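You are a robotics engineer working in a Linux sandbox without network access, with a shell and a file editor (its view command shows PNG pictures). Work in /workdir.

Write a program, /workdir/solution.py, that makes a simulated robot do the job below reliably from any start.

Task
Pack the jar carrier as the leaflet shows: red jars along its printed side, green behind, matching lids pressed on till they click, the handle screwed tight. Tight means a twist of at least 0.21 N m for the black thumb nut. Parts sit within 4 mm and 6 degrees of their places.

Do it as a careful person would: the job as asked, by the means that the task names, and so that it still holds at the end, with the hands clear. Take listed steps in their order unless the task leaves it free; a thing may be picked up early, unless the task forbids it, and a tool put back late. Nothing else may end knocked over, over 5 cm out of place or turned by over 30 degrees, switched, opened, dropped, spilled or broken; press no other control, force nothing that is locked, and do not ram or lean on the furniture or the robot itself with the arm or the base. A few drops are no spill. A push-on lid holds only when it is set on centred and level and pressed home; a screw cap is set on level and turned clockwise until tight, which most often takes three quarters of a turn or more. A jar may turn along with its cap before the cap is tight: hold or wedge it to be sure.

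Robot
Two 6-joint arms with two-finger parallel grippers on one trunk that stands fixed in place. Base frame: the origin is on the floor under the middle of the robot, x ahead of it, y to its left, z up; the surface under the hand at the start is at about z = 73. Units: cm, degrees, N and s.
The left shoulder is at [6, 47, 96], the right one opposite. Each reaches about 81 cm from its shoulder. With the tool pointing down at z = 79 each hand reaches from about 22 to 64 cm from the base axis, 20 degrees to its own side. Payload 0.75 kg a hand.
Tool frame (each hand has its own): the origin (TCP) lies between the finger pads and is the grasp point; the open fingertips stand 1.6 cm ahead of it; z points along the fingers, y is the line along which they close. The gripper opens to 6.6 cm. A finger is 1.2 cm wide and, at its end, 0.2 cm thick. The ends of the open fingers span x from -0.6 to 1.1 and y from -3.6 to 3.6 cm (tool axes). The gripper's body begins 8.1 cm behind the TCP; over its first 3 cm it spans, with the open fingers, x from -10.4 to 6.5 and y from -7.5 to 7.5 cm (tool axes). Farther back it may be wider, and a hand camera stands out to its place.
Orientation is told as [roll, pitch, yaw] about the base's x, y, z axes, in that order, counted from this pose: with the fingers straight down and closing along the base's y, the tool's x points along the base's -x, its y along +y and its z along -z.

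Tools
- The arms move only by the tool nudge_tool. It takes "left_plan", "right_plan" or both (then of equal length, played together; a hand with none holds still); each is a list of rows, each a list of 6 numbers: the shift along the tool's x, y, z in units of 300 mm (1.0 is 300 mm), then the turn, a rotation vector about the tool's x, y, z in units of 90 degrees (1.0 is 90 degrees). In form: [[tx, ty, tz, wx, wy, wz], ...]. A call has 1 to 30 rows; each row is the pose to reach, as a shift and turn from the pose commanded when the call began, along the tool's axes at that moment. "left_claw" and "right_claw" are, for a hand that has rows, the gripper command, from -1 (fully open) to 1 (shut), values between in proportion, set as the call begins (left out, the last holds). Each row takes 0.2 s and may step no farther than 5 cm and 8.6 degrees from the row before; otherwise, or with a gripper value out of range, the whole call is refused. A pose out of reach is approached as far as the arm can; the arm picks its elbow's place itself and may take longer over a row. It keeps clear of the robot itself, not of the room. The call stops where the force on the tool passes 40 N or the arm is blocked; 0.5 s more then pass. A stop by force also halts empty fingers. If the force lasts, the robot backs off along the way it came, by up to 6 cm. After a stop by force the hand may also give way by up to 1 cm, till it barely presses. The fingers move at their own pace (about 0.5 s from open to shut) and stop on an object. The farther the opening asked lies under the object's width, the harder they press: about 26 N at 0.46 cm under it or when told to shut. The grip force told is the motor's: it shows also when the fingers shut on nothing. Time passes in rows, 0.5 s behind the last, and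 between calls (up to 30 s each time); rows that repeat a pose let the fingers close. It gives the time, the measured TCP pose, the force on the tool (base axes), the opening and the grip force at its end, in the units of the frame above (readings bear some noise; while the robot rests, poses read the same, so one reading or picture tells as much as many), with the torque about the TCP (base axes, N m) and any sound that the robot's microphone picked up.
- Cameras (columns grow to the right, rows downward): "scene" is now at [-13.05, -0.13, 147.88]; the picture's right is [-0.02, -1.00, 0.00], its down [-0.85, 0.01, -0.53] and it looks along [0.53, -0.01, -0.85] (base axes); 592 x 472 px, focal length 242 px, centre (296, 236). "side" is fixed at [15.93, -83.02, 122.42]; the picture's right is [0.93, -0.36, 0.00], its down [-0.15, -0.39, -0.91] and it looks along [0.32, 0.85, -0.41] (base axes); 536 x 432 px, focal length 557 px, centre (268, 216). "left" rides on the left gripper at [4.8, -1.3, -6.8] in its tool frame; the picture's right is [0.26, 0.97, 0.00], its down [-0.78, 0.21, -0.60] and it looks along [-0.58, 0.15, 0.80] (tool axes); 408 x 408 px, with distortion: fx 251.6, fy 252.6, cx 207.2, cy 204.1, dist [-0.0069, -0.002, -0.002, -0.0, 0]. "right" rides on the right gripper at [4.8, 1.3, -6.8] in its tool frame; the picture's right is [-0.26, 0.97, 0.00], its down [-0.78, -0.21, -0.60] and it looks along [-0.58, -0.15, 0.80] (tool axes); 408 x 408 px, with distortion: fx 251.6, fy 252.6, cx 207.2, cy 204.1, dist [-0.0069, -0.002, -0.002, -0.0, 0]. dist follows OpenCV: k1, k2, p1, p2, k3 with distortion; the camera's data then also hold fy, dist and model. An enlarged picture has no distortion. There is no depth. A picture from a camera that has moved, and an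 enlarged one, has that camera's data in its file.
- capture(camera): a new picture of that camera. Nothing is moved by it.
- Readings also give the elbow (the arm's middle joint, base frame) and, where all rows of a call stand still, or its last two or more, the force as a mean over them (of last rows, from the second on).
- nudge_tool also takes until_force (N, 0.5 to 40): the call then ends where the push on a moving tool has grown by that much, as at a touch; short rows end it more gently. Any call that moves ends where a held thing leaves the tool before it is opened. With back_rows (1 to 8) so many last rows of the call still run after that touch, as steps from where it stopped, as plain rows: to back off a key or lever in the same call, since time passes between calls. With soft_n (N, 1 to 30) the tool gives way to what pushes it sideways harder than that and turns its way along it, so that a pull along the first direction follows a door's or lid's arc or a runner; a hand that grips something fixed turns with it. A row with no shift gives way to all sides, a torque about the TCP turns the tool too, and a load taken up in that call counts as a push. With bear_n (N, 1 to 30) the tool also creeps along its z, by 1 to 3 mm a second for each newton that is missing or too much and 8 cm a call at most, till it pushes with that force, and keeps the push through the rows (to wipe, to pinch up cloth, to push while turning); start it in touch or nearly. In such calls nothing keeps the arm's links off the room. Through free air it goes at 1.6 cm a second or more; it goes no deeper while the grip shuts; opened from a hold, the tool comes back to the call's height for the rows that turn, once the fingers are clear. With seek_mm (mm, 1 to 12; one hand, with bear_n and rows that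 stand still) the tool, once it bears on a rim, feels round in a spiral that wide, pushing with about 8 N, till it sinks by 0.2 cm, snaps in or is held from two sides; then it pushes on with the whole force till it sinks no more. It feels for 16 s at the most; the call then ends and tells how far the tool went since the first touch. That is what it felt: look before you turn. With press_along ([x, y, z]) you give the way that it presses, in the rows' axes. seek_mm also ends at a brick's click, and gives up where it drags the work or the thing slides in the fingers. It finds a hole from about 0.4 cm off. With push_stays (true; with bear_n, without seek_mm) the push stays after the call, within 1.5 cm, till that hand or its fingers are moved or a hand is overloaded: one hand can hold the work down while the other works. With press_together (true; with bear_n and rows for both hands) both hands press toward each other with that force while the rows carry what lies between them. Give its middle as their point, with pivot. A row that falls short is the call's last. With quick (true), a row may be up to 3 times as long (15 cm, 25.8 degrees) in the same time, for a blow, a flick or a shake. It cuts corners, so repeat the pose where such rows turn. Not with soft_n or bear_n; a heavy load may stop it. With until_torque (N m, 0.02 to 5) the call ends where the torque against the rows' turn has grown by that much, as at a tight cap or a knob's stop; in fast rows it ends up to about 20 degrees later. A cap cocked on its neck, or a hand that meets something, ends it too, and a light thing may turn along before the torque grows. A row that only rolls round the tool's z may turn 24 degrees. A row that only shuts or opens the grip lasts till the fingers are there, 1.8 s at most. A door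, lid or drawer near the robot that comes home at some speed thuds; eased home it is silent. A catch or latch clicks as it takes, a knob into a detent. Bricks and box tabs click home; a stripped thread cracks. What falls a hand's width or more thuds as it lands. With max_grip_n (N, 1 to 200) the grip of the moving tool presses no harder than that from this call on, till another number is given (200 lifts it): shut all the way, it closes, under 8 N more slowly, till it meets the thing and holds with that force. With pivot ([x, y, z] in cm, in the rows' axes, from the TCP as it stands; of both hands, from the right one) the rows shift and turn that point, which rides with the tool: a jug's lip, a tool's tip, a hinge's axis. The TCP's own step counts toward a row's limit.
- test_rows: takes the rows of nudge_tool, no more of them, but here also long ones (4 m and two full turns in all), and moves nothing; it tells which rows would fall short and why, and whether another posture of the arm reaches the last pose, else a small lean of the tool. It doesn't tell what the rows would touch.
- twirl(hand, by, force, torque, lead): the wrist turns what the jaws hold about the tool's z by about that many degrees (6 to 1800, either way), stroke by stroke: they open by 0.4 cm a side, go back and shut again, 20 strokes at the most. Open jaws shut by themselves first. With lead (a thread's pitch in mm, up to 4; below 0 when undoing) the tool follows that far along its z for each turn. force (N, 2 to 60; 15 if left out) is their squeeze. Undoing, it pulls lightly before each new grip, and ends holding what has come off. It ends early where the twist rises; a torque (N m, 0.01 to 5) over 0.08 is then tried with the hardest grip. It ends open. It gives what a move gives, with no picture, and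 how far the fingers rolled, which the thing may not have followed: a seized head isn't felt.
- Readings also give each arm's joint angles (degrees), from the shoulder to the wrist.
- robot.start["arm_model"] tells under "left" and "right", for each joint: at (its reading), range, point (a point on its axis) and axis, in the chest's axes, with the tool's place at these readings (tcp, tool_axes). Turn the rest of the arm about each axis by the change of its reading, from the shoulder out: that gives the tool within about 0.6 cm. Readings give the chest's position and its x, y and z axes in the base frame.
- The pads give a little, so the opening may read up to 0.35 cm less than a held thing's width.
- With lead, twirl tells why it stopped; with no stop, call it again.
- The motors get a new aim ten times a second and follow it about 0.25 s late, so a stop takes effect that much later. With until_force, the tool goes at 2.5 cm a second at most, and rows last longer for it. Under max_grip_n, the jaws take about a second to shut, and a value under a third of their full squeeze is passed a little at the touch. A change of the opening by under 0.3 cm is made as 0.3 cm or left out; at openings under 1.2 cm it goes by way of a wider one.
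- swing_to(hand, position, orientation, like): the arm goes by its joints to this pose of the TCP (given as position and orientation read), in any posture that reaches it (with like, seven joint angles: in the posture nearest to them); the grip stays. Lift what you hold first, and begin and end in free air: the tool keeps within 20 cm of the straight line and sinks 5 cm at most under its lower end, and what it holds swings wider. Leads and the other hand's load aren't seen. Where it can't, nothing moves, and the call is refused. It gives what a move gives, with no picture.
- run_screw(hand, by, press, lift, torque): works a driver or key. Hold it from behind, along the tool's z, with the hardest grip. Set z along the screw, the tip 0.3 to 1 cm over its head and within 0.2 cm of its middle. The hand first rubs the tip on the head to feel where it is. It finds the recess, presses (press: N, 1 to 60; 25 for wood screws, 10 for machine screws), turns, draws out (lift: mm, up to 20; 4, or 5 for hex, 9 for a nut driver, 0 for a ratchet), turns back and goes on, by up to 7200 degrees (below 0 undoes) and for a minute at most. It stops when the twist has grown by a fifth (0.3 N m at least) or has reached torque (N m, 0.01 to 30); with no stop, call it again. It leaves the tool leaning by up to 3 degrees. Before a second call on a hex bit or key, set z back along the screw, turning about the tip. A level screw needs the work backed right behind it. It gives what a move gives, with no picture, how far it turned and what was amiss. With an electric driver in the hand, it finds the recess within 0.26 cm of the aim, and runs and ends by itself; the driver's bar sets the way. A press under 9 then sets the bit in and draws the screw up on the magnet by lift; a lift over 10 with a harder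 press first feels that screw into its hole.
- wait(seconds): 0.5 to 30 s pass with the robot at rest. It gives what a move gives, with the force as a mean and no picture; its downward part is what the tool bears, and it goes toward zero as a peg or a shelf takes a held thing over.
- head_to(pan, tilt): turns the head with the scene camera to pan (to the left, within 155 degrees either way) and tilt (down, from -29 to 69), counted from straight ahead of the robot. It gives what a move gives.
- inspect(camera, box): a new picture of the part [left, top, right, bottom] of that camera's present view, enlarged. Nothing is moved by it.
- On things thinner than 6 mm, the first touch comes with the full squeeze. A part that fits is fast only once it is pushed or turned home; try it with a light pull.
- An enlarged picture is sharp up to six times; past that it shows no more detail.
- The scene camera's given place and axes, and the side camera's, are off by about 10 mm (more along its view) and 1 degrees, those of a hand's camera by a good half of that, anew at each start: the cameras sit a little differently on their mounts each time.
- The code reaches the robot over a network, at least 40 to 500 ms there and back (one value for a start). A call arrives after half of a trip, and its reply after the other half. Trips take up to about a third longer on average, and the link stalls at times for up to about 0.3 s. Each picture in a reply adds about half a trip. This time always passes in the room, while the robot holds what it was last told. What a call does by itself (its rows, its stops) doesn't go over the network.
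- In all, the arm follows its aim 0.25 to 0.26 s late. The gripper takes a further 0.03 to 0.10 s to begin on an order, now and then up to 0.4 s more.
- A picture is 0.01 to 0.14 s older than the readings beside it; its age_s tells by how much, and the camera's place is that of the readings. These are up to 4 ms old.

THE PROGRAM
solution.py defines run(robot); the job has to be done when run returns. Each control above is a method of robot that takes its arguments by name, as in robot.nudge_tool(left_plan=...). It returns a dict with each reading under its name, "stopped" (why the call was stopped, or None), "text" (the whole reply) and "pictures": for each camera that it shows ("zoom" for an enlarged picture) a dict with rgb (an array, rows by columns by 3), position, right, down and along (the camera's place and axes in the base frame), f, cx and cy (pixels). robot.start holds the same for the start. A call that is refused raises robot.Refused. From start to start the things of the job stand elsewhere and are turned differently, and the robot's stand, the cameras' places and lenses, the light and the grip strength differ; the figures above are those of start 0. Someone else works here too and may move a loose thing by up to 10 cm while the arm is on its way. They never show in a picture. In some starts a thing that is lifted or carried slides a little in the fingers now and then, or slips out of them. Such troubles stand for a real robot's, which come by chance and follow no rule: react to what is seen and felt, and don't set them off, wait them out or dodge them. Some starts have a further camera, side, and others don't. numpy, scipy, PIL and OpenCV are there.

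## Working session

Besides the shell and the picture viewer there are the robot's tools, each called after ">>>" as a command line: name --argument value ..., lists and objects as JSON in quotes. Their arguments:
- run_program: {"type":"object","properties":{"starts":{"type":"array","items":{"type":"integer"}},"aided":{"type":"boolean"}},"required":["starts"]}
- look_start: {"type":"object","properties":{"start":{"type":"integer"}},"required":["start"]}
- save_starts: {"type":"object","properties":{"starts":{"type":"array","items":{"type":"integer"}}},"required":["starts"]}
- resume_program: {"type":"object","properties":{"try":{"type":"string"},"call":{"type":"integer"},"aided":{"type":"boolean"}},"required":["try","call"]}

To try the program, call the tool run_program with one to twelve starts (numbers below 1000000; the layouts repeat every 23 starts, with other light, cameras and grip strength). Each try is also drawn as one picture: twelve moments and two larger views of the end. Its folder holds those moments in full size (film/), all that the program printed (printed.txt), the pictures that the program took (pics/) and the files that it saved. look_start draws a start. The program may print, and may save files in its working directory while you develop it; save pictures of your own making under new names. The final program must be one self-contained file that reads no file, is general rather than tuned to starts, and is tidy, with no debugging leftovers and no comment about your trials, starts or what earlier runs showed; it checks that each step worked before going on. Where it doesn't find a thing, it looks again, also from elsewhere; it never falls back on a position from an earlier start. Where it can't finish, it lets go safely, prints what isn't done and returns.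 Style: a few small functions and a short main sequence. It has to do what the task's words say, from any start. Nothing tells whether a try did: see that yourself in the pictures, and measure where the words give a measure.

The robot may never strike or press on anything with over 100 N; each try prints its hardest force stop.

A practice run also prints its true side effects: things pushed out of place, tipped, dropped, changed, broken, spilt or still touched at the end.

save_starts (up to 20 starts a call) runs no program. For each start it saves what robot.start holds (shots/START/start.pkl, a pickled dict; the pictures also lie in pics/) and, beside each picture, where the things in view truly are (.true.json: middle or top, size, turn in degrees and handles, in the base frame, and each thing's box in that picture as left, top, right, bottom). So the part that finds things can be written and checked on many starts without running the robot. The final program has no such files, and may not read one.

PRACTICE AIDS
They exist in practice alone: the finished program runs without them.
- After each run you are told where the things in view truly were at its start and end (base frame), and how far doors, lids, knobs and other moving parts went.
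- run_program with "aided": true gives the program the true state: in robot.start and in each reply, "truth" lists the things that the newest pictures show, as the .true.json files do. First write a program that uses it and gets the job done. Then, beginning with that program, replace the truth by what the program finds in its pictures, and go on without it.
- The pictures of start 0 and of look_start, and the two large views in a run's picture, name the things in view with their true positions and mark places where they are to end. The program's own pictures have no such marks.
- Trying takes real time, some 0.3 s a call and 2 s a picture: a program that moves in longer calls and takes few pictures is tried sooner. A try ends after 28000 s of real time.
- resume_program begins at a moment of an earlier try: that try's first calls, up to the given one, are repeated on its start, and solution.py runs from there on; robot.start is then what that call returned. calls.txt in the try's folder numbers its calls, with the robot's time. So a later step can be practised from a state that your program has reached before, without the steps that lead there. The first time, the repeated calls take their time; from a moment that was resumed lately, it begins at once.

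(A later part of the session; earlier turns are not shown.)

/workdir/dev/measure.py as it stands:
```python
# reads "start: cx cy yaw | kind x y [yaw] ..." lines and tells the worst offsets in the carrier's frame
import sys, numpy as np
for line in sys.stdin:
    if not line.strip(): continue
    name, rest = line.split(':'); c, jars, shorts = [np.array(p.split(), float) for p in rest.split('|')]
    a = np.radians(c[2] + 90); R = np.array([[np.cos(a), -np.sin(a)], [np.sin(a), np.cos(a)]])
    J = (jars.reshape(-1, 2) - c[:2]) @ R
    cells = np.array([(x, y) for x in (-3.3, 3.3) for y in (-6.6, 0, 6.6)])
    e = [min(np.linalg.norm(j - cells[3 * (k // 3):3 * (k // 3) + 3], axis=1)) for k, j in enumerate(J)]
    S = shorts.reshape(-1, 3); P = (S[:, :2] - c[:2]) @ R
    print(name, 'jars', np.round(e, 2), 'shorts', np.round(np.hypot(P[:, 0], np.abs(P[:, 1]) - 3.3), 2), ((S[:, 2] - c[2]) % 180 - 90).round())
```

>>> run_program --starts '[124,125,126,127,128,129,130,131,132,133,134,135]'

```text
start 124: the program ran to its end; ended at 1130 s after 654 calls; force stops 0; side effects: none; picture: runs/048_start124/film.png
truly, at the start (base frame, cm): jar carrier middle [52.0, 5.2, 80.5], turned -90.0 degrees; long divider middle [42.6, -22.9, 75.4], turned -98.0 degrees; short divider middle [35.6, -21.9, 75.4], turned -98.0 degrees; short divider middle [39.1, -22.4, 75.4], turned -98.0 degrees; smooth paste jar middle [38.3, 22.0, 76.4], turned -118.0 degrees; smooth paste jar middle [53.6, 21.5, 76.4], turned -80.0 degrees; smooth paste jar middle [60.8, 20.8, 76.4], turned -92.0 degrees; crunchy paste jar middle [43.9, 30.7, 76.4], turned -104.0 degrees; crunchy paste jar middle [52.8, 30.9, 76.4], turned -97.0 degrees; crunchy paste jar middle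 [63.1, 29.1, 76.4], turned -94.0 degrees; carrier handle middle [53.0, 36.5, 73.8], turned 0.0 degrees; red jar lid middle [50.5, -12.6, 73.7], turned -76.0 degrees; red jar lid middle [55.6, -21.1, 73.7], turned -90.0 degrees; red jar lid middle [51.6, -31.6, 73.7], turned -69.0 degrees; green jar lid middle [61.7, -12.7, 73.7], turned -110.0 degrees; green jar lid middle [62.5, -21.4, 73.7], turned -91.0 degrees
truly, at the end (base frame, cm): jar carrier middle [39.7, 3.2, 80.5], turned -93.0 degrees; long divider middle [39.7, 3.1, 75.6], turned -93.0 degrees; short divider middle [39.5, -0.2, 75.6], turned 176.0 degrees; short divider middle [39.9, 6.4, 75.6], turned 176.0 degrees; smooth paste jar middle [36.5, 3.5, 77.2], turned -137.0 degrees; smooth paste jar middle [36.0, -3.3, 77.2], turned -98.0 degrees; smooth paste jar middle [36.9, 10.0, 77.2], turned 14.0 degrees; crunchy paste jar middle [43.3, 9.5, 77.2], turned -107.0 degrees; crunchy paste jar middle [43.1, 2.9, 77.2], turned -160.0 degrees; crunchy paste jar middle [42.8, -3.5, 77.2], turned -159.0 degrees; carrier handle middle [39.7, 3.2, 85.6], turned -93.0 degrees; red jar lid middle [36.5, 3.5, 80.3], turned -110.0 degrees; red jar lid middle [36.0, -3.3, 80.3], turned -152.0 degrees; red jar lid middle [36.9, 10.0, 80.3], turned 49.0 degrees; green jar lid middle [43.1, 2.9, 80.3], turned -23.0 degrees; green jar lid middle [42.8, -3.5, 80.3], turned -65.0 degrees
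Looking again: stopped in row 7 (left hand): the held thing left the tool; the commanded pose is now the measured one
The carrier is packed.

start 125: the program ran to its end; ended at 1452 s after 755 calls; force stops 0; side effects: none; picture: runs/048_start125/film.png
truly, at the start (base frame, cm): jar carrier middle [54.3, -1.5, 80.5], turned -91.0 degrees; long divider middle [45.0, -28.3, 75.4], turned -91.0 degrees; short divider middle [38.0, -28.1, 75.4], turned -91.0 degrees; short divider middle [41.5, -28.2, 75.4], turned -91.0 degrees; smooth paste jar middle [40.0, 3.4, 76.4], turned -57.0 degrees; smooth paste jar middle [50.4, 16.6, 76.4], turned 114.0 degrees; smooth paste jar middle [60.5, 14.6, 76.4], turned -95.0 degrees; crunchy paste jar middle [39.9, 23.9, 76.4], turned -95.0 degrees; crunchy paste jar middle [50.4, 25.7, 76.4], turned -91.0 degrees; crunchy paste jar middle [63.1, 25.2, 76.4], turned 177.0 degrees; carrier handle middle [53.0, 31.5, 73.8], turned 0.0 degrees; red jar lid middle [55.5, -17.5, 73.7], turned -91.0 degrees; red jar lid middle [51.9, -27.2, 73.7], turned -92.0 degrees; red jar lid middle [51.9, -35.7, 73.7], turned -100.0 degrees; green jar lid middle [62.5, -18.3, 73.7], turned -90.0 degrees; green jar lid middle [60.6, -26.9, 73.7], turned -88.0 degrees
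truly, at the end (base frame, cm): jar carrier middle [40.6, -3.0, 80.5], turned -99.0 degrees; long divider middle [40.5, -3.1, 75.6], turned -98.0 degrees; short divider middle [41.0, 0.2, 75.6], turned 171.0 degrees; short divider middle [40.1, -6.3, 75.6], turned 167.0 degrees; smooth paste jar middle [38.2, 4.0, 77.2], turned 27.0 degrees; smooth paste jar middle [37.6, -2.5, 77.2], turned 89.0 degrees; smooth paste jar middle [36.4, -9.1, 77.2], turned -104.0 degrees; crunchy paste jar middle [43.8, -3.4, 77.2], turned -133.0 degrees; crunchy paste jar middle [44.8, 3.1, 77.2], turned -99.0 degrees; crunchy paste jar middle [42.9, -10.1, 77.2], turned 94.0 degrees; carrier handle middle [40.6, -2.9, 85.6], turned -98.0 degrees; red jar lid middle [37.6, -2.5, 80.3], turned -101.0 degrees; red jar lid middle [36.4, -9.1, 80.3], turned -160.0 degrees; red jar lid middle [38.2, 4.0, 80.3], turned 12.0 degrees; green jar lid middle [43.8, -3.4, 80.3], turned -1.0 degrees; green jar lid middle [42.9, -10.1, 80.3], turned 143.0 degrees
Looking again: the red lid sits badly and is out of reach
Looking again: the red lid sits badly and is out of reach
The carrier is packed.

start 126: the program ran to its end; ended at 1218 s after 739 calls; force stops 0; side effects: none; picture: runs/048_start126/film.png
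truly, at the start (base frame, cm): jar carrier middle [57.0, 7.7, 80.5], turned -93.0 degrees; long divider middle [43.6, -14.9, 75.4], turned -90.0 degrees; short divider middle [36.6, -14.9, 75.4], turned -90.0 degrees; short divider middle [40.1, -14.9, 75.4], turned -90.0 degrees; smooth paste jar middle [39.7, 17.8, 76.4], turned -79.0 degrees; smooth paste jar middle [53.0, 26.8, 76.4], turned -89.0 degrees; smooth paste jar middle [61.2, 25.3, 76.4], turned -91.0 degrees; crunchy paste jar middle [45.9, 29.8, 76.4], turned -102.0 degrees; crunchy paste jar middle [54.3, 33.7, 76.4], turned -88.0 degrees; crunchy paste jar middle [71.0, 34.7, 76.4], turned -167.0 degrees; carrier handle middle [52.1, 41.0, 73.8], turned 3.0 degrees; red jar lid middle [44.3, 0.2, 73.7], turned -112.0 degrees; red jar lid middle [50.3, -12.3, 73.7], turned -89.0 degrees; red jar lid middle [54.1, -26.2, 73.7], turned 173.0 degrees; green jar lid middle [61.5, -9.7, 73.7], turned -92.0 degrees; green jar lid middle [62.9, -17.1, 73.7], turned -95.0 degrees
truly, at the end (base frame, cm): jar carrier middle [42.1, 4.7, 80.5], turned -83.0 degrees; long divider middle [42.1, 4.6, 75.6], turned -83.0 degrees; short divider middle [41.7, 7.8, 75.6], turned -173.0 degrees; short divider middle [42.5, 1.3, 75.6], turned -173.0 degrees; smooth paste jar middle [38.9, 4.3, 77.2], turned -87.0 degrees; smooth paste jar middle [39.8, -2.3, 77.2], turned -95.0 degrees; smooth paste jar middle [38.0, 10.9, 77.2], turned -83.0 degrees; crunchy paste jar middle [46.4, -1.4, 77.2], turned -109.0 degrees; crunchy paste jar middle [45.5, 5.1, 77.2], turned -94.0 degrees; crunchy paste jar middle [44.6, 11.6, 77.2], turned -54.0 degrees; carrier handle middle [42.1, 4.7, 85.6], turned -83.0 degrees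; red jar lid middle [39.8, -2.3, 80.3], turned -164.0 degrees; red jar lid middle [38.9, 4.3, 80.3], turned -126.0 degrees; red jar lid middle [38.0, 10.9, 80.3], turned -73.0 degrees; green jar lid middle [45.5, 5.1, 80.3], turned -24.0 degrees; green jar lid middle [44.6, 11.6, 80.3], turned -72.0 degrees
The carrier is packed.

start 127: the program ran to its end; ended at 1181 s after 682 calls; force stops 0; side effects: none; picture: runs/048_start127/film.png
truly, at the start (base frame, cm): jar carrier middle [51.9, 2.9, 80.5], turned -88.0 degrees; long divider middle [44.0, -22.9, 75.4], turned -107.0 degrees; short divider middle [37.3, -20.9, 75.4], turned -107.0 degrees; short divider middle [40.7, -21.9, 75.4], turned -107.0 degrees; smooth paste jar middle [45.3, 21.0, 76.4], turned -85.0 degrees; smooth paste jar middle [53.1, 19.8, 76.4], turned -80.0 degrees; smooth paste jar middle [61.0, 21.4, 76.4], turned -82.0 degrees; crunchy paste jar middle [38.7, 29.1, 76.4], turned -95.0 degrees; crunchy paste jar middle [49.6, 30.4, 76.4], turned -78.0 degrees; crunchy paste jar middle [68.1, 30.7, 76.4], turned -86.0 degrees; carrier handle middle [54.8, 36.4, 73.8], turned -1.0 degrees; red jar lid middle [55.2, -13.8, 73.7], turned -86.0 degrees; red jar lid middle [51.5, -21.8, 73.7], turned -97.0 degrees; red jar lid middle [53.6, -30.7, 73.7], turned 137.0 degrees; green jar lid middle [64.0, -13.2, 73.7], turned -83.0 degrees; green jar lid middle [64.4, -21.2, 73.7], turned -83.0 degrees
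truly, at the end (base frame, cm): jar carrier middle [40.6, 0.3, 80.5], turned -88.0 degrees; long divider middle [40.6, 0.3, 75.6], turned -88.0 degrees; short divider middle [40.5, 3.6, 75.6], turned -178.0 degrees; short divider middle [40.7, -3.0, 75.6], turned -177.0 degrees; smooth paste jar middle [37.1, 6.9, 77.2], turned -7.0 degrees; smooth paste jar middle [37.5, -6.5, 77.2], turned -90.0 degrees; smooth paste jar middle [37.4, 0.3, 77.2], turned -109.0 degrees; crunchy paste jar middle [43.7, 7.0, 77.2], turned -92.0 degrees; crunchy paste jar middle [43.9, 0.6, 77.2], turned -150.0 degrees; crunchy paste jar middle [44.1, -6.2, 77.2], turned -158.0 degrees; carrier handle middle [40.6, 0.3, 85.6], turned -88.0 degrees; red jar lid middle [37.1, 6.9, 80.3], turned -37.0 degrees; red jar lid middle [37.5, -6.5, 80.3], turned -154.0 degrees; red jar lid middle [37.4, 0.3, 80.3], turned 140.0 degrees; green jar lid middle [43.9, 0.6, 80.3], turned 25.0 degrees; green jar lid middle [44.1, -6.2, 80.3], turned 159.0 degrees
Looking again: the green lid did not follow
The carrier is packed.

start 128: the program ran to its end; ended at 1335 s after 759 calls; force stops 1, the hardest at 47 N; side effects: none; picture: runs/048_start128/film.png
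truly, at the start (base frame, cm): jar carrier middle [52.1, 10.4, 80.5], turned -91.0 degrees; long divider middle [44.0, -13.9, 75.4], turned -69.0 degrees; short divider middle [37.5, -16.3, 75.4], turned -69.0 degrees; short divider middle [40.7, -15.1, 75.4], turned -69.0 degrees; smooth paste jar middle [38.7, 20.5, 76.4], turned -67.0 degrees; smooth paste jar middle [49.4, 27.1, 76.4], turned -82.0 degrees; smooth paste jar middle [64.2, 21.8, 76.4], turned -99.0 degrees; crunchy paste jar middle [38.2, 35.3, 76.4], turned -91.0 degrees; crunchy paste jar middle [51.0, 34.7, 76.4], turned -104.0 degrees; crunchy paste jar middle [68.1, 35.6, 76.4], turned -72.0 degrees; carrier handle middle [53.0, 41.5, 73.8], turned 0.0 degrees; red jar lid middle [55.4, -8.3, 73.7], turned -83.0 degrees; red jar lid middle [52.4, -16.7, 73.7], turned -85.0 degrees; red jar lid middle [52.8, -25.4, 73.7], turned -69.0 degrees; green jar lid middle [63.2, -8.1, 73.7], turned -100.0 degrees; green jar lid middle [60.5, -15.8, 73.7], turned -91.0 degrees
truly, at the end (base frame, cm): jar carrier middle [40.7, 6.4, 80.5], turned -91.0 degrees; long divider middle [40.7, 6.3, 75.6], turned -91.0 degrees; short divider middle [40.6, 3.0, 75.6], turned 179.0 degrees; short divider middle [40.8, 9.6, 75.6], turned 180.0 degrees; smooth paste jar middle [37.3, -0.2, 77.2], turned -52.0 degrees; smooth paste jar middle [37.4, 6.6, 77.2], turned -96.0 degrees; smooth paste jar middle [37.4, 13.1, 77.2], turned -113.0 degrees; crunchy paste jar middle [44.3, -0.2, 77.2], turned 164.0 degrees; crunchy paste jar middle [44.1, 6.4, 77.2], turned 151.0 degrees; crunchy paste jar middle [44.1, 12.8, 77.2], turned 18.0 degrees; carrier handle middle [40.8, 6.4, 85.6], turned -91.0 degrees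; red jar lid middle [37.4, 13.1, 80.3], turned -98.0 degrees; red jar lid middle [37.3, -0.2, 80.3], turned -145.0 degrees; red jar lid middle [37.4, 6.6, 80.3], turned -69.0 degrees; green jar lid middle [44.1, 6.4, 80.3], turned -115.0 degrees; green jar lid middle [44.3, -0.2, 80.3], turned -122.0 degrees
Looking again: the nut has been moved
Looking again: stopped in row 10 (right hand): the force on the tool passed its limit at 47 N (the readings are from after the stop); the commanded pose is now the measured one
The carrier is packed.

start 129: the program ran to its end; ended at 1406 s after 656 calls; force stops 0; side effects: none; picture: runs/048_start129/film.png
truly, at the start (base frame, cm): jar carrier middle [57.5, -1.4, 80.5], turned -95.0 degrees; long divider middle [47.9, -25.2, 75.4], turned -94.0 degrees; short divider middle [40.9, -24.7, 75.4], turned -94.0 degrees; short divider middle [44.4, -24.9, 75.4], turned -94.0 degrees; smooth paste jar middle [42.7, 14.8, 76.4], turned -70.0 degrees; smooth paste jar middle [53.9, 17.3, 76.4], turned -93.0 degrees; smooth paste jar middle [64.2, 17.3, 76.4], turned -89.0 degrees; crunchy paste jar middle [36.3, 23.2, 76.4], turned -99.0 degrees; crunchy paste jar middle [45.8, 22.6, 76.4], turned -99.0 degrees; crunchy paste jar middle [60.8, 24.6, 76.4], turned -90.0 degrees; carrier handle middle [54.0, 30.4, 73.8], turned -2.0 degrees; red jar lid middle [55.0, -18.9, 73.7], turned -91.0 degrees; red jar lid middle [54.8, -26.6, 73.7], turned -92.0 degrees; red jar lid middle [55.2, -36.6, 73.7], turned -92.0 degrees; green jar lid middle [62.3, -18.3, 73.7], turned -92.0 degrees; green jar lid middle [62.0, -27.0, 73.7], turned -92.0 degrees
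truly, at the end (base frame, cm): jar carrier middle [40.6, -1.4, 80.5], turned -94.0 degrees; long divider middle [40.6, -1.3, 75.6], turned -94.0 degrees; short divider middle [40.9, 1.9, 75.6], turned 176.0 degrees; short divider middle [40.4, -4.6, 75.6], turned 177.0 degrees; smooth paste jar middle [37.4, -1.3, 77.2], turned -58.0 degrees; smooth paste jar middle [37.1, -7.9, 77.2], turned -111.0 degrees; smooth paste jar middle [37.9, 5.4, 77.2], turned -93.0 degrees; crunchy paste jar middle [43.7, -8.2, 77.2], turned -163.0 degrees; crunchy paste jar middle [44.0, -1.6, 77.2], turned -117.0 degrees; crunchy paste jar middle [44.4, 5.0, 77.2], turned -58.0 degrees; carrier handle middle [40.6, -1.5, 85.6], turned -94.0 degrees; red jar lid middle [37.1, -7.9, 80.3], turned -170.0 degrees; red jar lid middle [37.4, -1.3, 80.3], turned -80.0 degrees; red jar lid middle [37.9, 5.4, 80.3], turned 9.0 degrees; green jar lid middle [44.0, -1.6, 80.3], turned -36.0 degrees; green jar lid middle [43.7, -8.2, 80.3], turned -156.0 degrees
Looking again: the green jar is not where it was
The carrier is packed.

start 130: the program ran to its end; ended at 1363 s after 809 calls; force stops 0; side effects: none; picture: runs/048_start130/film.png
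truly, at the start (base frame, cm): jar carrier middle [56.7, 7.8, 80.5], turned -89.0 degrees; long divider middle [43.8, -7.5, 75.4], turned -72.0 degrees; short divider middle [37.1, -9.7, 75.4], turned -72.0 degrees; short divider middle [40.5, -8.6, 75.4], turned -72.0 degrees; smooth paste jar middle [44.3, 25.1, 76.4], turned -115.0 degrees; smooth paste jar middle [54.8, 24.7, 76.4], turned -91.0 degrees; smooth paste jar middle [62.9, 25.2, 76.4], turned -85.0 degrees; crunchy paste jar middle [41.3, 33.7, 76.4], turned -74.0 degrees; crunchy paste jar middle [52.0, 34.1, 76.4], turned -111.0 degrees; crunchy paste jar middle [61.3, 35.8, 76.4], turned -78.0 degrees; carrier handle middle [55.6, 42.0, 73.8], turned 1.0 degrees; red jar lid middle [52.5, -9.7, 73.7], turned -87.0 degrees; red jar lid middle [52.5, -17.4, 73.7], turned -101.0 degrees; red jar lid middle [55.0, -25.9, 73.7], turned -70.0 degrees; green jar lid middle [61.5, -8.4, 73.7], turned -99.0 degrees; green jar lid middle [61.1, -16.2, 73.7], turned -85.0 degrees
truly, at the end (base frame, cm): jar carrier middle [45.8, 17.7, 80.5], turned -96.0 degrees; long divider middle [45.7, 17.8, 75.6], turned -96.0 degrees; short divider middle [46.2, 21.1, 75.6], turned -6.0 degrees; short divider middle [45.4, 14.5, 75.6], turned -6.0 degrees; smooth paste jar middle [41.7, 11.7, 77.2], turned -122.0 degrees; smooth paste jar middle [42.4, 18.1, 77.2], turned -113.0 degrees; smooth paste jar middle [43.2, 24.8, 77.2], turned -1.0 degrees; crunchy paste jar middle [49.9, 24.0, 77.2], turned -36.0 degrees; crunchy paste jar middle [49.2, 17.3, 77.2], turned 152.0 degrees; crunchy paste jar middle [48.3, 10.6, 77.2], turned -176.0 degrees; carrier handle middle [45.8, 17.7, 85.6], turned -96.0 degrees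; red jar lid middle [41.7, 11.7, 80.3], turned -139.0 degrees; red jar lid middle [42.4, 18.1, 80.3], turned -3.0 degrees; red jar lid middle [43.2, 24.8, 80.3], turned 105.0 degrees; green jar lid middle [48.3, 10.6, 80.3], turned -60.0 degrees; green jar lid middle [49.2, 17.3, 80.3], turned -2.0 degrees
Looking again: the red jar is not where it was
The carrier is packed.

start 131: the program ran to its end; ended at 1028 s after 649 calls; force stops 0; side effects: pc nut0 on the floor; picture: runs/048_start131/film.png
truly, at the start (base frame, cm): jar carrier middle [50.6, -1.4, 80.5], turned -82.0 degrees; long divider middle [44.3, -25.0, 75.4], turned -108.0 degrees; short divider middle [37.7, -22.8, 75.4], turned -108.0 degrees; short divider middle [41.0, -23.9, 75.4], turned -108.0 degrees; smooth paste jar middle [41.3, 16.9, 76.4], turned -103.0 degrees; smooth paste jar middle [53.7, 15.2, 76.4], turned -86.0 degrees; smooth paste jar middle [63.6, 8.3, 76.4], turned -93.0 degrees; crunchy paste jar middle [42.7, 24.9, 76.4], turned -89.0 degrees; crunchy paste jar middle [50.9, 24.7, 76.4], turned 89.0 degrees; crunchy paste jar middle [58.2, 22.5, 76.4], turned -94.0 degrees; carrier handle middle [53.3, 31.5, 73.8], turned -2.0 degrees; red jar lid middle [53.7, -19.8, 73.7], turned -89.0 degrees; red jar lid middle [54.2, -27.2, 73.7], turned -86.0 degrees; red jar lid middle [55.6, -34.3, 73.7], turned 2.0 degrees; green jar lid middle [61.6, -19.0, 73.7], turned 68.0 degrees; green jar lid middle [63.6, -26.9, 73.7], turned -95.0 degrees
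truly, at the end (base frame, cm): jar carrier middle [41.8, -1.6, 80.5], turned -84.0 degrees; long divider middle [41.8, -1.6, 75.6], turned -84.0 degrees; short divider middle [41.5, 1.6, 75.6], turned -174.0 degrees; short divider middle [42.2, -4.9, 75.6], turned -173.0 degrees; smooth paste jar middle [38.5, -2.0, 77.2], turned -81.0 degrees; smooth paste jar middle [39.4, -8.4, 77.2], turned -79.0 degrees; smooth paste jar middle [37.7, 4.6, 77.2], turned -71.0 degrees; crunchy paste jar middle [44.5, 5.5, 77.2], turned -67.0 degrees; crunchy paste jar middle [45.0, -1.2, 77.2], turned 50.0 degrees; crunchy paste jar middle [45.9, -7.8, 77.2], turned -131.0 degrees; carrier handle middle [41.8, -1.5, 85.6], turned -84.0 degrees; red jar lid middle [39.4, -8.4, 80.3], turned -172.0 degrees; red jar lid middle [38.5, -2.0, 80.3], turned -93.0 degrees; red jar lid middle [37.7, 4.6, 80.3], turned 40.0 degrees; green jar lid middle [45.9, -7.8, 80.3], turned 60.0 degrees; green jar lid middle [45.0, -1.2, 80.3], turned -87.0 degrees
Looking again: stopped in row 7 (left hand): the held thing left the tool; the commanded pose is now the measured one
Looking again: the fingers did not close on the nut
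Looking again: the fingers did not close on the nut
Looking again: the fingers did not close on the nut
Looking again: the fingers did not close on the nut
Looking again: the fingers did not close on the nut
Looking again: the fingers did not close on the nut
Looking again: the fingers did not close on the nut
Giving up: the nut could not be packed
Not done: nut, nut

start 132: the program ran to its end; ended at 1469 s after 754 calls; force stops 0; side effects: none; picture: runs/048_start132/film.png
truly, at the start (base frame, cm): jar carrier middle [52.9, -1.9, 80.5], turned -86.0 degrees; long divider middle [48.0, -30.3, 75.4], turned -89.0 degrees; short divider middle [41.0, -30.4, 75.4], turned -89.0 degrees; short divider middle [44.5, -30.3, 75.4], turned -89.0 degrees; smooth paste jar middle [44.1, 14.2, 76.4], turned -88.0 degrees; smooth paste jar middle [51.3, 15.9, 76.4], turned 4.0 degrees; smooth paste jar middle [58.8, 16.4, 76.4], turned -89.0 degrees; crunchy paste jar middle [39.9, 24.1, 76.4], turned -76.0 degrees; crunchy paste jar middle [50.0, 23.8, 76.4], turned -75.0 degrees; crunchy paste jar middle [70.9, 20.5, 76.4], turned -69.0 degrees; carrier handle middle [51.8, 31.4, 73.8], turned 0.0 degrees; red jar lid middle [54.2, -18.4, 73.7], turned -90.0 degrees; red jar lid middle [55.2, -27.0, 73.7], turned -93.0 degrees; red jar lid middle [54.1, -36.6, 73.7], turned -84.0 degrees; green jar lid middle [62.5, -18.3, 73.7], turned -90.0 degrees; green jar lid middle [62.5, -26.6, 73.7], turned -90.0 degrees
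truly, at the end (base frame, cm): jar carrier middle [40.4, -1.5, 80.5], turned -88.0 degrees; long divider middle [40.4, -1.4, 75.6], turned -88.0 degrees; short divider middle [40.4, 1.9, 75.6], turned -179.0 degrees; short divider middle [40.6, -4.7, 75.6], turned -179.0 degrees; smooth paste jar middle [36.9, 5.2, 77.2], turned 33.0 degrees; smooth paste jar middle [37.3, -1.6, 77.2], turned -24.0 degrees; smooth paste jar middle [37.3, -8.2, 77.2], turned -133.0 degrees; crunchy paste jar middle [43.8, -1.4, 77.2], turned -16.0 degrees; crunchy paste jar middle [44.0, -8.1, 77.2], turned -149.0 degrees; crunchy paste jar middle [43.7, 5.2, 77.2], turned -9.0 degrees; carrier handle middle [40.5, -1.4, 85.6], turned -88.0 degrees; red jar lid middle [37.3, -1.6, 80.3], turned -43.0 degrees; red jar lid middle [37.3, -8.2, 80.3], turned -152.0 degrees; red jar lid middle [36.9, 5.2, 80.3], turned 23.0 degrees; green jar lid middle [43.8, -1.4, 80.3], turned 27.0 degrees; green jar lid middle [44.0, -8.1, 80.3], turned -149.0 degrees
The carrier is packed.

start 133: the program ran to its end; ended at 1350 s after 676 calls; force stops 0; side effects: none; picture: runs/048_start133/film.png
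truly, at the start (base frame, cm): jar carrier middle [55.6, 0.3, 80.5], turned -86.0 degrees; long divider middle [44.9, -30.4, 75.4], turned -107.0 degrees; short divider middle [38.2, -28.3, 75.4], turned -107.0 degrees; short divider middle [41.6, -29.4, 75.4], turned -107.0 degrees; smooth paste jar middle [45.8, 17.1, 76.4], turned 15.0 degrees; smooth paste jar middle [52.9, 16.2, 76.4], turned -90.0 degrees; smooth paste jar middle [60.4, 17.7, 76.4], turned -93.0 degrees; crunchy paste jar middle [38.1, 24.6, 76.4], turned -82.0 degrees; crunchy paste jar middle [51.7, 26.2, 76.4], turned -90.0 degrees; crunchy paste jar middle [62.5, 25.7, 76.4], turned -91.0 degrees; carrier handle middle [53.0, 31.5, 73.8], turned 0.0 degrees; red jar lid middle [54.3, -17.5, 73.7], turned -85.0 degrees; red jar lid middle [53.4, -27.3, 73.7], turned -69.0 degrees; red jar lid middle [52.8, -35.6, 73.7], turned -80.0 degrees; green jar lid middle [64.0, -19.1, 73.7], turned -89.0 degrees; green jar lid middle [62.9, -27.6, 73.7], turned -81.0 degrees
truly, at the end (base frame, cm): jar carrier middle [40.7, 0.1, 80.5], turned -85.0 degrees; long divider middle [40.8, 0.1, 75.6], turned -85.0 degrees; short divider middle [40.5, 3.4, 75.6], turned -176.0 degrees; short divider middle [41.1, -3.2, 75.6], turned -175.0 degrees; smooth paste jar middle [37.5, -0.1, 77.2], turned 51.0 degrees; smooth paste jar middle [38.1, -6.8, 77.2], turned -115.0 degrees; smooth paste jar middle [36.9, 6.5, 77.2], turned 1.0 degrees; crunchy paste jar middle [44.1, 0.5, 77.2], turned -122.0 degrees; crunchy paste jar middle [44.8, -6.2, 77.2], turned -160.0 degrees; crunchy paste jar middle [43.5, 6.9, 77.2], turned -55.0 degrees; carrier handle middle [40.7, 0.1, 85.6], turned -86.0 degrees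; red jar lid middle [36.9, 6.5, 80.3], turned -80.0 degrees; red jar lid middle [38.1, -6.8, 80.3], turned -125.0 degrees; red jar lid middle [37.5, -0.1, 80.3], turned -74.0 degrees; green jar lid middle [43.5, 6.9, 80.3], turned 7.0 degrees; green jar lid middle [44.8, -6.2, 80.3], turned -47.0 degrees
The carrier is packed.

start 134: the program ran to its end; ended at 1301 s after 784 calls; force stops 0; side effects: none; picture: runs/048_start134/film.png
truly, at the start (base frame, cm): jar carrier middle [52.7, -0.4, 80.5], turned -85.0 degrees; long divider middle [43.5, -27.0, 75.4], turned -59.0 degrees; short divider middle [37.6, -30.6, 75.4], turned -59.0 degrees; short divider middle [40.6, -28.8, 75.4], turned -59.0 degrees; smooth paste jar middle [38.9, 8.3, 76.4], turned -80.0 degrees; smooth paste jar middle [43.6, 16.4, 76.4], turned -67.0 degrees; smooth paste jar middle [58.9, 16.8, 76.4], turned -99.0 degrees; crunchy paste jar middle [43.7, 25.2, 76.4], turned -116.0 degrees; crunchy paste jar middle [53.4, 24.5, 76.4], turned -95.0 degrees; crunchy paste jar middle [61.5, 25.9, 76.4], turned -87.0 degrees; carrier handle middle [53.0, 31.5, 73.8], turned 0.0 degrees; red jar lid middle [55.2, -18.6, 73.7], turned -80.0 degrees; red jar lid middle [53.7, -27.0, 73.7], turned -86.0 degrees; red jar lid middle [55.4, -36.8, 73.7], turned -83.0 degrees; green jar lid middle [62.5, -18.3, 73.7], turned -90.0 degrees; green jar lid middle [66.3, -26.5, 73.7], turned -106.0 degrees
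truly, at the end (base frame, cm): jar carrier middle [41.4, -0.8, 80.5], turned -89.0 degrees; long divider middle [41.4, -0.7, 75.6], turned 91.0 degrees; short divider middle [41.4, -4.1, 75.6], turned 1.0 degrees; short divider middle [41.4, 2.6, 75.6], turned 0.0 degrees; smooth paste jar middle [38.1, 5.9, 77.2], turned -5.0 degrees; smooth paste jar middle [38.1, -0.8, 77.2], turned -52.0 degrees; smooth paste jar middle [38.3, -7.5, 77.2], turned -113.0 degrees; crunchy paste jar middle [44.7, 5.9, 77.2], turned -116.0 degrees; crunchy paste jar middle [44.7, -0.6, 77.2], turned -125.0 degrees; crunchy paste jar middle [44.7, -7.3, 77.2], turned -161.0 degrees; carrier handle middle [41.3, -0.9, 85.6], turned -89.0 degrees; red jar lid middle [38.3, -7.5, 80.3], turned -140.0 degrees; red jar lid middle [38.1, -0.8, 80.3], turned -57.0 degrees; red jar lid middle [38.1, 5.9, 80.3], turned 23.0 degrees; green jar lid middle [44.7, -0.6, 80.3], turned 15.0 degrees; green jar lid middle [44.7, -7.3, 80.3], turned -90.0 degrees
The carrier is packed.

start 135: the program ran to its end; ended at 1345 s after 817 calls; force stops 0; side effects: none; picture: runs/048_start135/film.png
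truly, at the start (base frame, cm): jar carrier middle [56.8, 4.6, 80.5], turned -94.0 degrees; long divider middle [45.0, -20.2, 75.4], turned -83.0 degrees; short divider middle [38.1, -21.0, 75.4], turned -83.0 degrees; short divider middle [41.5, -20.6, 75.4], turned -83.0 degrees; smooth paste jar middle [38.7, 8.0, 76.4], turned -59.0 degrees; smooth paste jar middle [48.8, 21.3, 76.4], turned -88.0 degrees; smooth paste jar middle [62.3, 22.0, 76.4], turned -97.0 degrees; crunchy paste jar middle [37.4, 23.8, 76.4], turned -78.0 degrees; crunchy paste jar middle [47.2, 29.3, 76.4], turned 83.0 degrees; crunchy paste jar middle [61.4, 29.3, 76.4], turned -95.0 degrees; carrier handle middle [50.0, 35.6, 73.8], turned -2.0 degrees; red jar lid middle [53.6, -12.2, 73.7], turned -113.0 degrees; red jar lid middle [52.9, -22.0, 73.7], turned -101.0 degrees; red jar lid middle [54.5, -31.5, 73.7], turned -63.0 degrees; green jar lid middle [62.2, -12.4, 73.7], turned -97.0 degrees; green jar lid middle [70.7, -16.7, 73.7], turned -89.0 degrees
truly, at the end (base frame, cm): jar carrier middle [41.3, 3.1, 80.5], turned -92.0 degrees; long divider middle [41.4, 3.1, 75.6], turned -92.0 degrees; short divider middle [41.6, 6.4, 75.6], turned 178.0 degrees; short divider middle [41.2, -0.3, 75.6], turned 177.0 degrees; smooth paste jar middle [38.0, 3.2, 77.2], turned -60.0 degrees; smooth paste jar middle [37.8, -3.6, 77.2], turned -93.0 degrees; smooth paste jar middle [38.4, 9.9, 77.2], turned -21.0 degrees; crunchy paste jar middle [44.7, 2.9, 77.2], turned -125.0 degrees; crunchy paste jar middle [44.4, -3.7, 77.2], turned 53.0 degrees; crunchy paste jar middle [44.8, 9.4, 77.2], turned -7.0 degrees; carrier handle middle [41.3, 3.0, 85.6], turned -93.0 degrees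; red jar lid middle [38.0, 3.2, 80.3], turned -69.0 degrees; red jar lid middle [37.8, -3.6, 80.3], turned -167.0 degrees; red jar lid middle [38.4, 9.9, 80.3], turned 37.0 degrees; green jar lid middle [44.7, 2.9, 80.3], turned -54.0 degrees; green jar lid middle [44.8, 9.4, 80.3], turned -30.0 degrees
Looking again: stopped in row 7 (right hand): the held thing left the tool; the commanded pose is now the measured one
Looking again: stopped in row 5 (left hand): the held thing left the tool; the commanded pose is now the measured one
The carrier is packed.
```

```bash
cd /workdir; python3 dev/measure.py <<'E'
124: 39.7 3.2 -93 | 36.5 3.5 36.0 -3.3 36.9 10.0 43.3 9.5 43.1 2.9 42.8 -3.5 | 39.5 -0.2 176 39.9 6.4 176
125: 40.6 -3.0 -98.5 | 38.2 4.0 37.6 -2.5 36.4 -9.1 43.8 -3.4 44.8 3.1 42.9 -10.1 | 41.0 0.2 171 40.1 -6.3 167
126: 42.1 4.7 -83 | 38.9 4.3 39.8 -2.3 38.0 10.9 46.4 -1.4 45.5 5.1 44.6 11.6 | 41.7 7.8 -173 42.5 1.3 -173
127: 40.6 0.3 -88 | 37.1 6.9 37.5 -6.5 37.4 0.3 43.7 7.0 43.9 0.6 44.1 -6.2 | 40.5 3.6 -178 40.7 -3.0 -177
128: 40.7 6.4 -91 | 37.3 -0.2 37.4 6.6 37.4 13.1 44.3 -0.2 44.1 6.4 44.1 12.8 | 40.6 3.0 179 40.8 9.6 180
129: 40.6 -1.4 -94 | 37.4 -1.3 37.1 -7.9 37.9 5.4 43.7 -8.2 44.0 -1.6 44.4 5.0 | 40.9 1.9 176 40.4 -4.6 177
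130: 45.8 17.7 -96 | 41.7 11.7 42.4 18.1 43.2 24.8 49.9 24.0 49.2 17.3 48.3 10.6 | 46.2 21.1 -6 45.4 14.5 -6
132: 40.4 -1.5 -88 | 36.9 5.2 37.3 -1.6 37.3 -8.2 43.8 -1.4 44.0 -8.1 43.7 5.2 | 40.4 1.9 -179 40.6 -4.7 -179
133: 40.7 0.1 -85 | 37.5 -0.1 38.1 -6.8 36.9 6.5 44.1 0.5 44.8 -6.2 43.5 6.9 | 40.5 3.4 -176 41.1 -3.2 -175
134: 41.4 -0.8 -89 | 38.1 5.9 38.1 -0.8 38.3 -7.5 44.7 5.9 44.7 -0.6 44.7 -7.3 | 41.4 -4.1 1 41.4 2.6 0
135: 41.3 3.1 -92 | 38.0 3.2 37.8 -3.6 38.4 9.9 44.7 2.9 44.4 -3.7 44.8 9.4 | 41.6 6.4 178 41.2 -0.3 177
E
ls runs/048_start131 runs/048_start131/film; tail -130 runs/048_start131/calls.txt | head -5; grep -n "swing_to" runs/048_start131/calls.txt runs/048_start128/calls.txt; ls runs/048_start131/pics | grep -c png
```

```text
124 jars [0.16 0.1  0.15 0.13 0.16 0.16] shorts [0.11 0.1 ] [-1. -1.]
125 jars [0.11 0.26 0.07 0.11 0.07 0.09] shorts [0.11 0.04] [-0. -4.]
126 jars [0.08 0.18 0.06 0.23 0.12 0.06] shorts [0.18 0.12] [0. 0.]
127 jars [0.12 0.09 0.15 0.03 0.18 0.03] shorts [0.02 0.02] [0. 1.]
128 jars [0.06 0.14 0.12 0.42 0.12 0.14] shorts [0.11 0.11] [0. 1.]
129 jars [0.16 0.29 0.13 0.27 0.11 0.07] shorts [0.07 0.1 ] [0. 1.]
130 jars [0.25 0.13 0.19 0.15 0.13 0.21] shorts [0.13 0.1 ] [0. 0.]
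132 jars [0.22 0.2  0.03 0.1  0.14 0.23] shorts [0.15 0.13] [-1. -1.]
133 jars [0.12 0.12 0.13 0.16 0.24 0.11] shorts [0.09 0.11] [-1.  0.]
134 jars [0.2  0.06 0.09 0.12 0.14 0.12] shorts [0.06 0.12] [ 0. -1.]
135 jars [0.02 0.22 0.19 0.13 0.09 0.18] shorts [0.18 0.1 ] [ 0. -1.]
runs/048_start131:
calls.txt
film
film.png
pics
printed.txt
solution.py

runs/048_start131/film:
00_0s.png
01_45s.png
02_82s.png
03_124s.png
04_173s.png
05_249s.png
06_320s.png
07_446s.png
08_610s.png
09_754s.png
10_884s.png
11_1028s.png
520 796.9 s inspect
521 797.3 s capture
522 799.3 s nudge_tool
523 799.3 s inspect
524 799.7 s capture
runs/048_start131/calls.txt:2:2 3.6 s swing_to
runs/048_start131/calls.txt:3:3 6.1 s swing_to
runs/048_start131/calls.txt:300:300 483.4 s swing_to
runs/048_start128/calls.txt:2:2 3.6 s swing_to
runs/048_start128/calls.txt:3:3 6.1 s swing_to
runs/048_start128/calls.txt:605:605 1019.3 s swing_to
runs/048_start128/calls.txt:620:620 1068.3 s swing_to
runs/048_start128/calls.txt:758:758 1334.7 s swing_to
294
```

View /workdir/runs/048_start131/film.png

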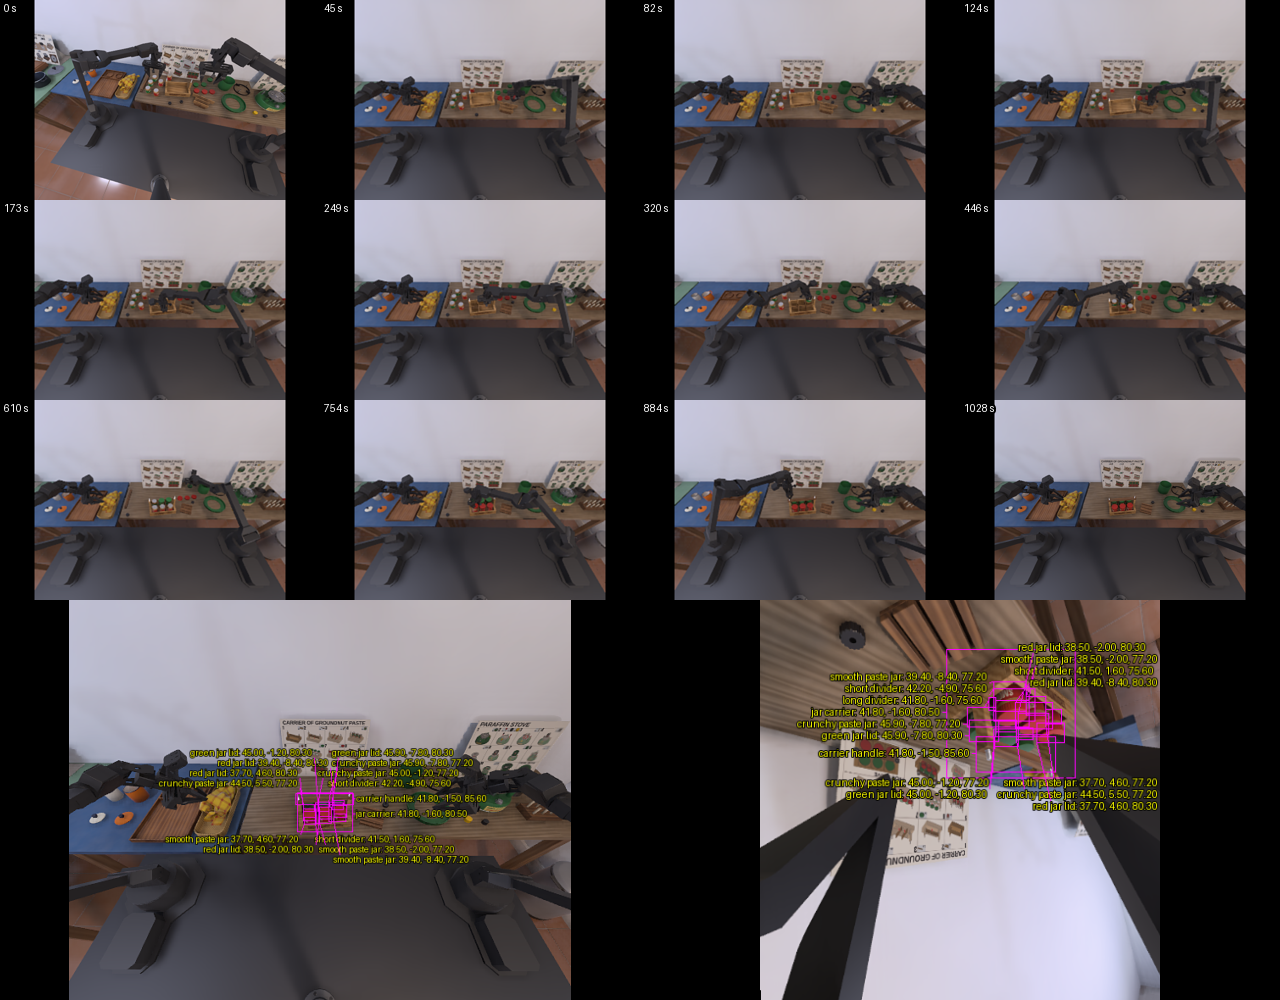

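```bash
cd /workdir; md5sum solution.py; wc -l src/*.py; ls runs | tail -15; cat runs/048_start131/printed.txt; sed -n '480,620p' runs/048_start131/calls.txt | cut -c1-170
```

```text
0a166de1e4907d072757476c2788e395  solution.py
   135 src/a_geometry.py
   199 src/b_shapes.py
   312 src/c_vision.py
   455 src/d_world.py
   424 src/e_planning.py
   161 src/f_arm.py
   690 src/g_job.py
  2376 total
046_start122
046_start123
047_start122
048_start124
048_start125
048_start126
048_start127
048_start128
048_start129
048_start130
048_start131
048_start132
048_start133
048_start134
048_start135
Looking again: stopped in row 7 (left hand): the held thing left the tool; the commanded pose is now the measured one
Looking again: the fingers did not close on the nut
Looking again: the fingers did not close on the nut
Looking again: the fingers did not close on the nut
Looking again: the fingers did not close on the nut
Looking again: the fingers did not close on the nut
Looking again: the fingers did not close on the nut
Looking again: the fingers did not close on the nut
Giving up: the nut could not be packed
Not done: nut, nut
480 747.1 s nudge_tool
481 747.1 s capture
482 749.0 s nudge_tool
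483 749.1 s capture
484 751.1 s nudge_tool
485 751.2 s capture
486 753.8 s nudge_tool
487 753.8 s capture
488 755.6 s nudge_tool
489 757.0 s nudge_tool
490 758.8 s nudge_tool
491 760.1 s nudge_tool
492 761.5 s nudge_tool
493 764.5 s nudge_tool
494 764.5 s capture
495 766.1 s nudge_tool
496 767.7 s nudge_tool
497 767.8 s inspect
498 768.0 s capture
499 772.0 s nudge_tool
500 772.0 s inspect
501 775.6 s nudge_tool
502 775.7 s inspect
503 775.8 s capture
504 777.8 s nudge_tool
505 777.8 s capture
506 779.9 s nudge_tool
507 780.0 s capture
508 782.1 s nudge_tool
509 783.4 s nudge_tool
510 789.2 s nudge_tool
511 789.2 s inspect
512 789.5 s capture
513 792.2 s nudge_tool
514 792.2 s inspect
515 792.6 s capture
516 794.4 s nudge_tool
517 794.5 s inspect
518 794.8 s capture
519 796.9 s nudge_tool
520 796.9 s inspect
521 797.3 s capture
522 799.3 s nudge_tool
523 799.3 s inspect
524 799.7 s capture
525 801.5 s nudge_tool
526 802.9 s nudge_tool
527 802.9 s inspect
528 803.2 s capture
529 805.8 s nudge_tool
530 807.0 s nudge_tool
531 808.0 s nudge_tool
532 809.1 s nudge_tool
533 810.7 s nudge_tool
534 810.7 s inspect
535 811.0 s capture
536 815.0 s nudge_tool
537 815.1 s inspect
538 817.6 s nudge_tool
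539 817.7 s inspect
540 817.8 s capture
541 820.9 s nudge_tool
542 820.9 s capture
543 823.8 s nudge_tool
544 825.2 s nudge_tool
545 828.8 s nudge_tool
546 828.9 s inspect
547 829.2 s capture
548 832.4 s nudge_tool
549 832.4 s inspect
550 832.7 s capture
551 835.8 s nudge_tool
552 835.9 s inspect
553 836.2 s capture
554 839.7 s nudge_tool
555 839.7 s inspect
556 840.1 s capture
557 843.8 s nudge_tool
558 843.9 s inspect
559 844.2 s capture
560 847.7 s nudge_tool
561 849.1 s nudge_tool
562 850.0 s nudge_tool
563 851.4 s nudge_tool
564 852.7 s nudge_tool
565 852.8 s inspect
566 853.5 s capture
567 856.7 s nudge_tool
568 859.0 s nudge_tool
569 861.2 s nudge_tool
570 861.2 s capture
571 864.5 s nudge_tool
572 865.8 s nudge_tool
573 867.4 s nudge_tool
574 874.1 s nudge_tool
575 876.8 s nudge_tool
576 876.9 s inspect
577 877.0 s inspect
578 877.1 s inspect
579 881.7 s nudge_tool
580 884.1 s nudge_tool
581 886.0 s nudge_tool
582 886.1 s capture
583 889.4 s nudge_tool
584 890.7 s nudge_tool
585 892.5 s nudge_tool
586 899.1 s nudge_tool
587 902.3 s nudge_tool
588 902.4 s inspect
589 902.5 s inspect
590 902.5 s inspect
591 907.1 s nudge_tool
592 909.5 s nudge_tool
593 911.2 s nudge_tool
594 911.3 s capture
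595 914.3 s nudge_tool
596 915.7 s nudge_tool
597 917.2 s nudge_tool
598 923.9 s nudge_tool
599 927.0 s nudge_tool
600 927.1 s inspect
601 927.2 s inspect
602 927.2 s inspect
603 931.7 s nudge_tool
604 934.0 s nudge_tool
605 935.8 s nudge_tool
606 935.8 s capture
607 938.9 s nudge_tool
608 940.3 s nudge_tool
609 941.8 s nudge_tool
610 948.6 s nudge_tool
611 951.7 s nudge_tool
612 951.8 s inspect
613 951.9 s inspect
614 952.0 s inspect
615 956.3 s nudge_tool
616 958.6 s nudge_tool
617 960.4 s nudge_tool
618 960.5 s capture
619 963.5 s nudge_tool
620 964.8 s nudge_tool
```

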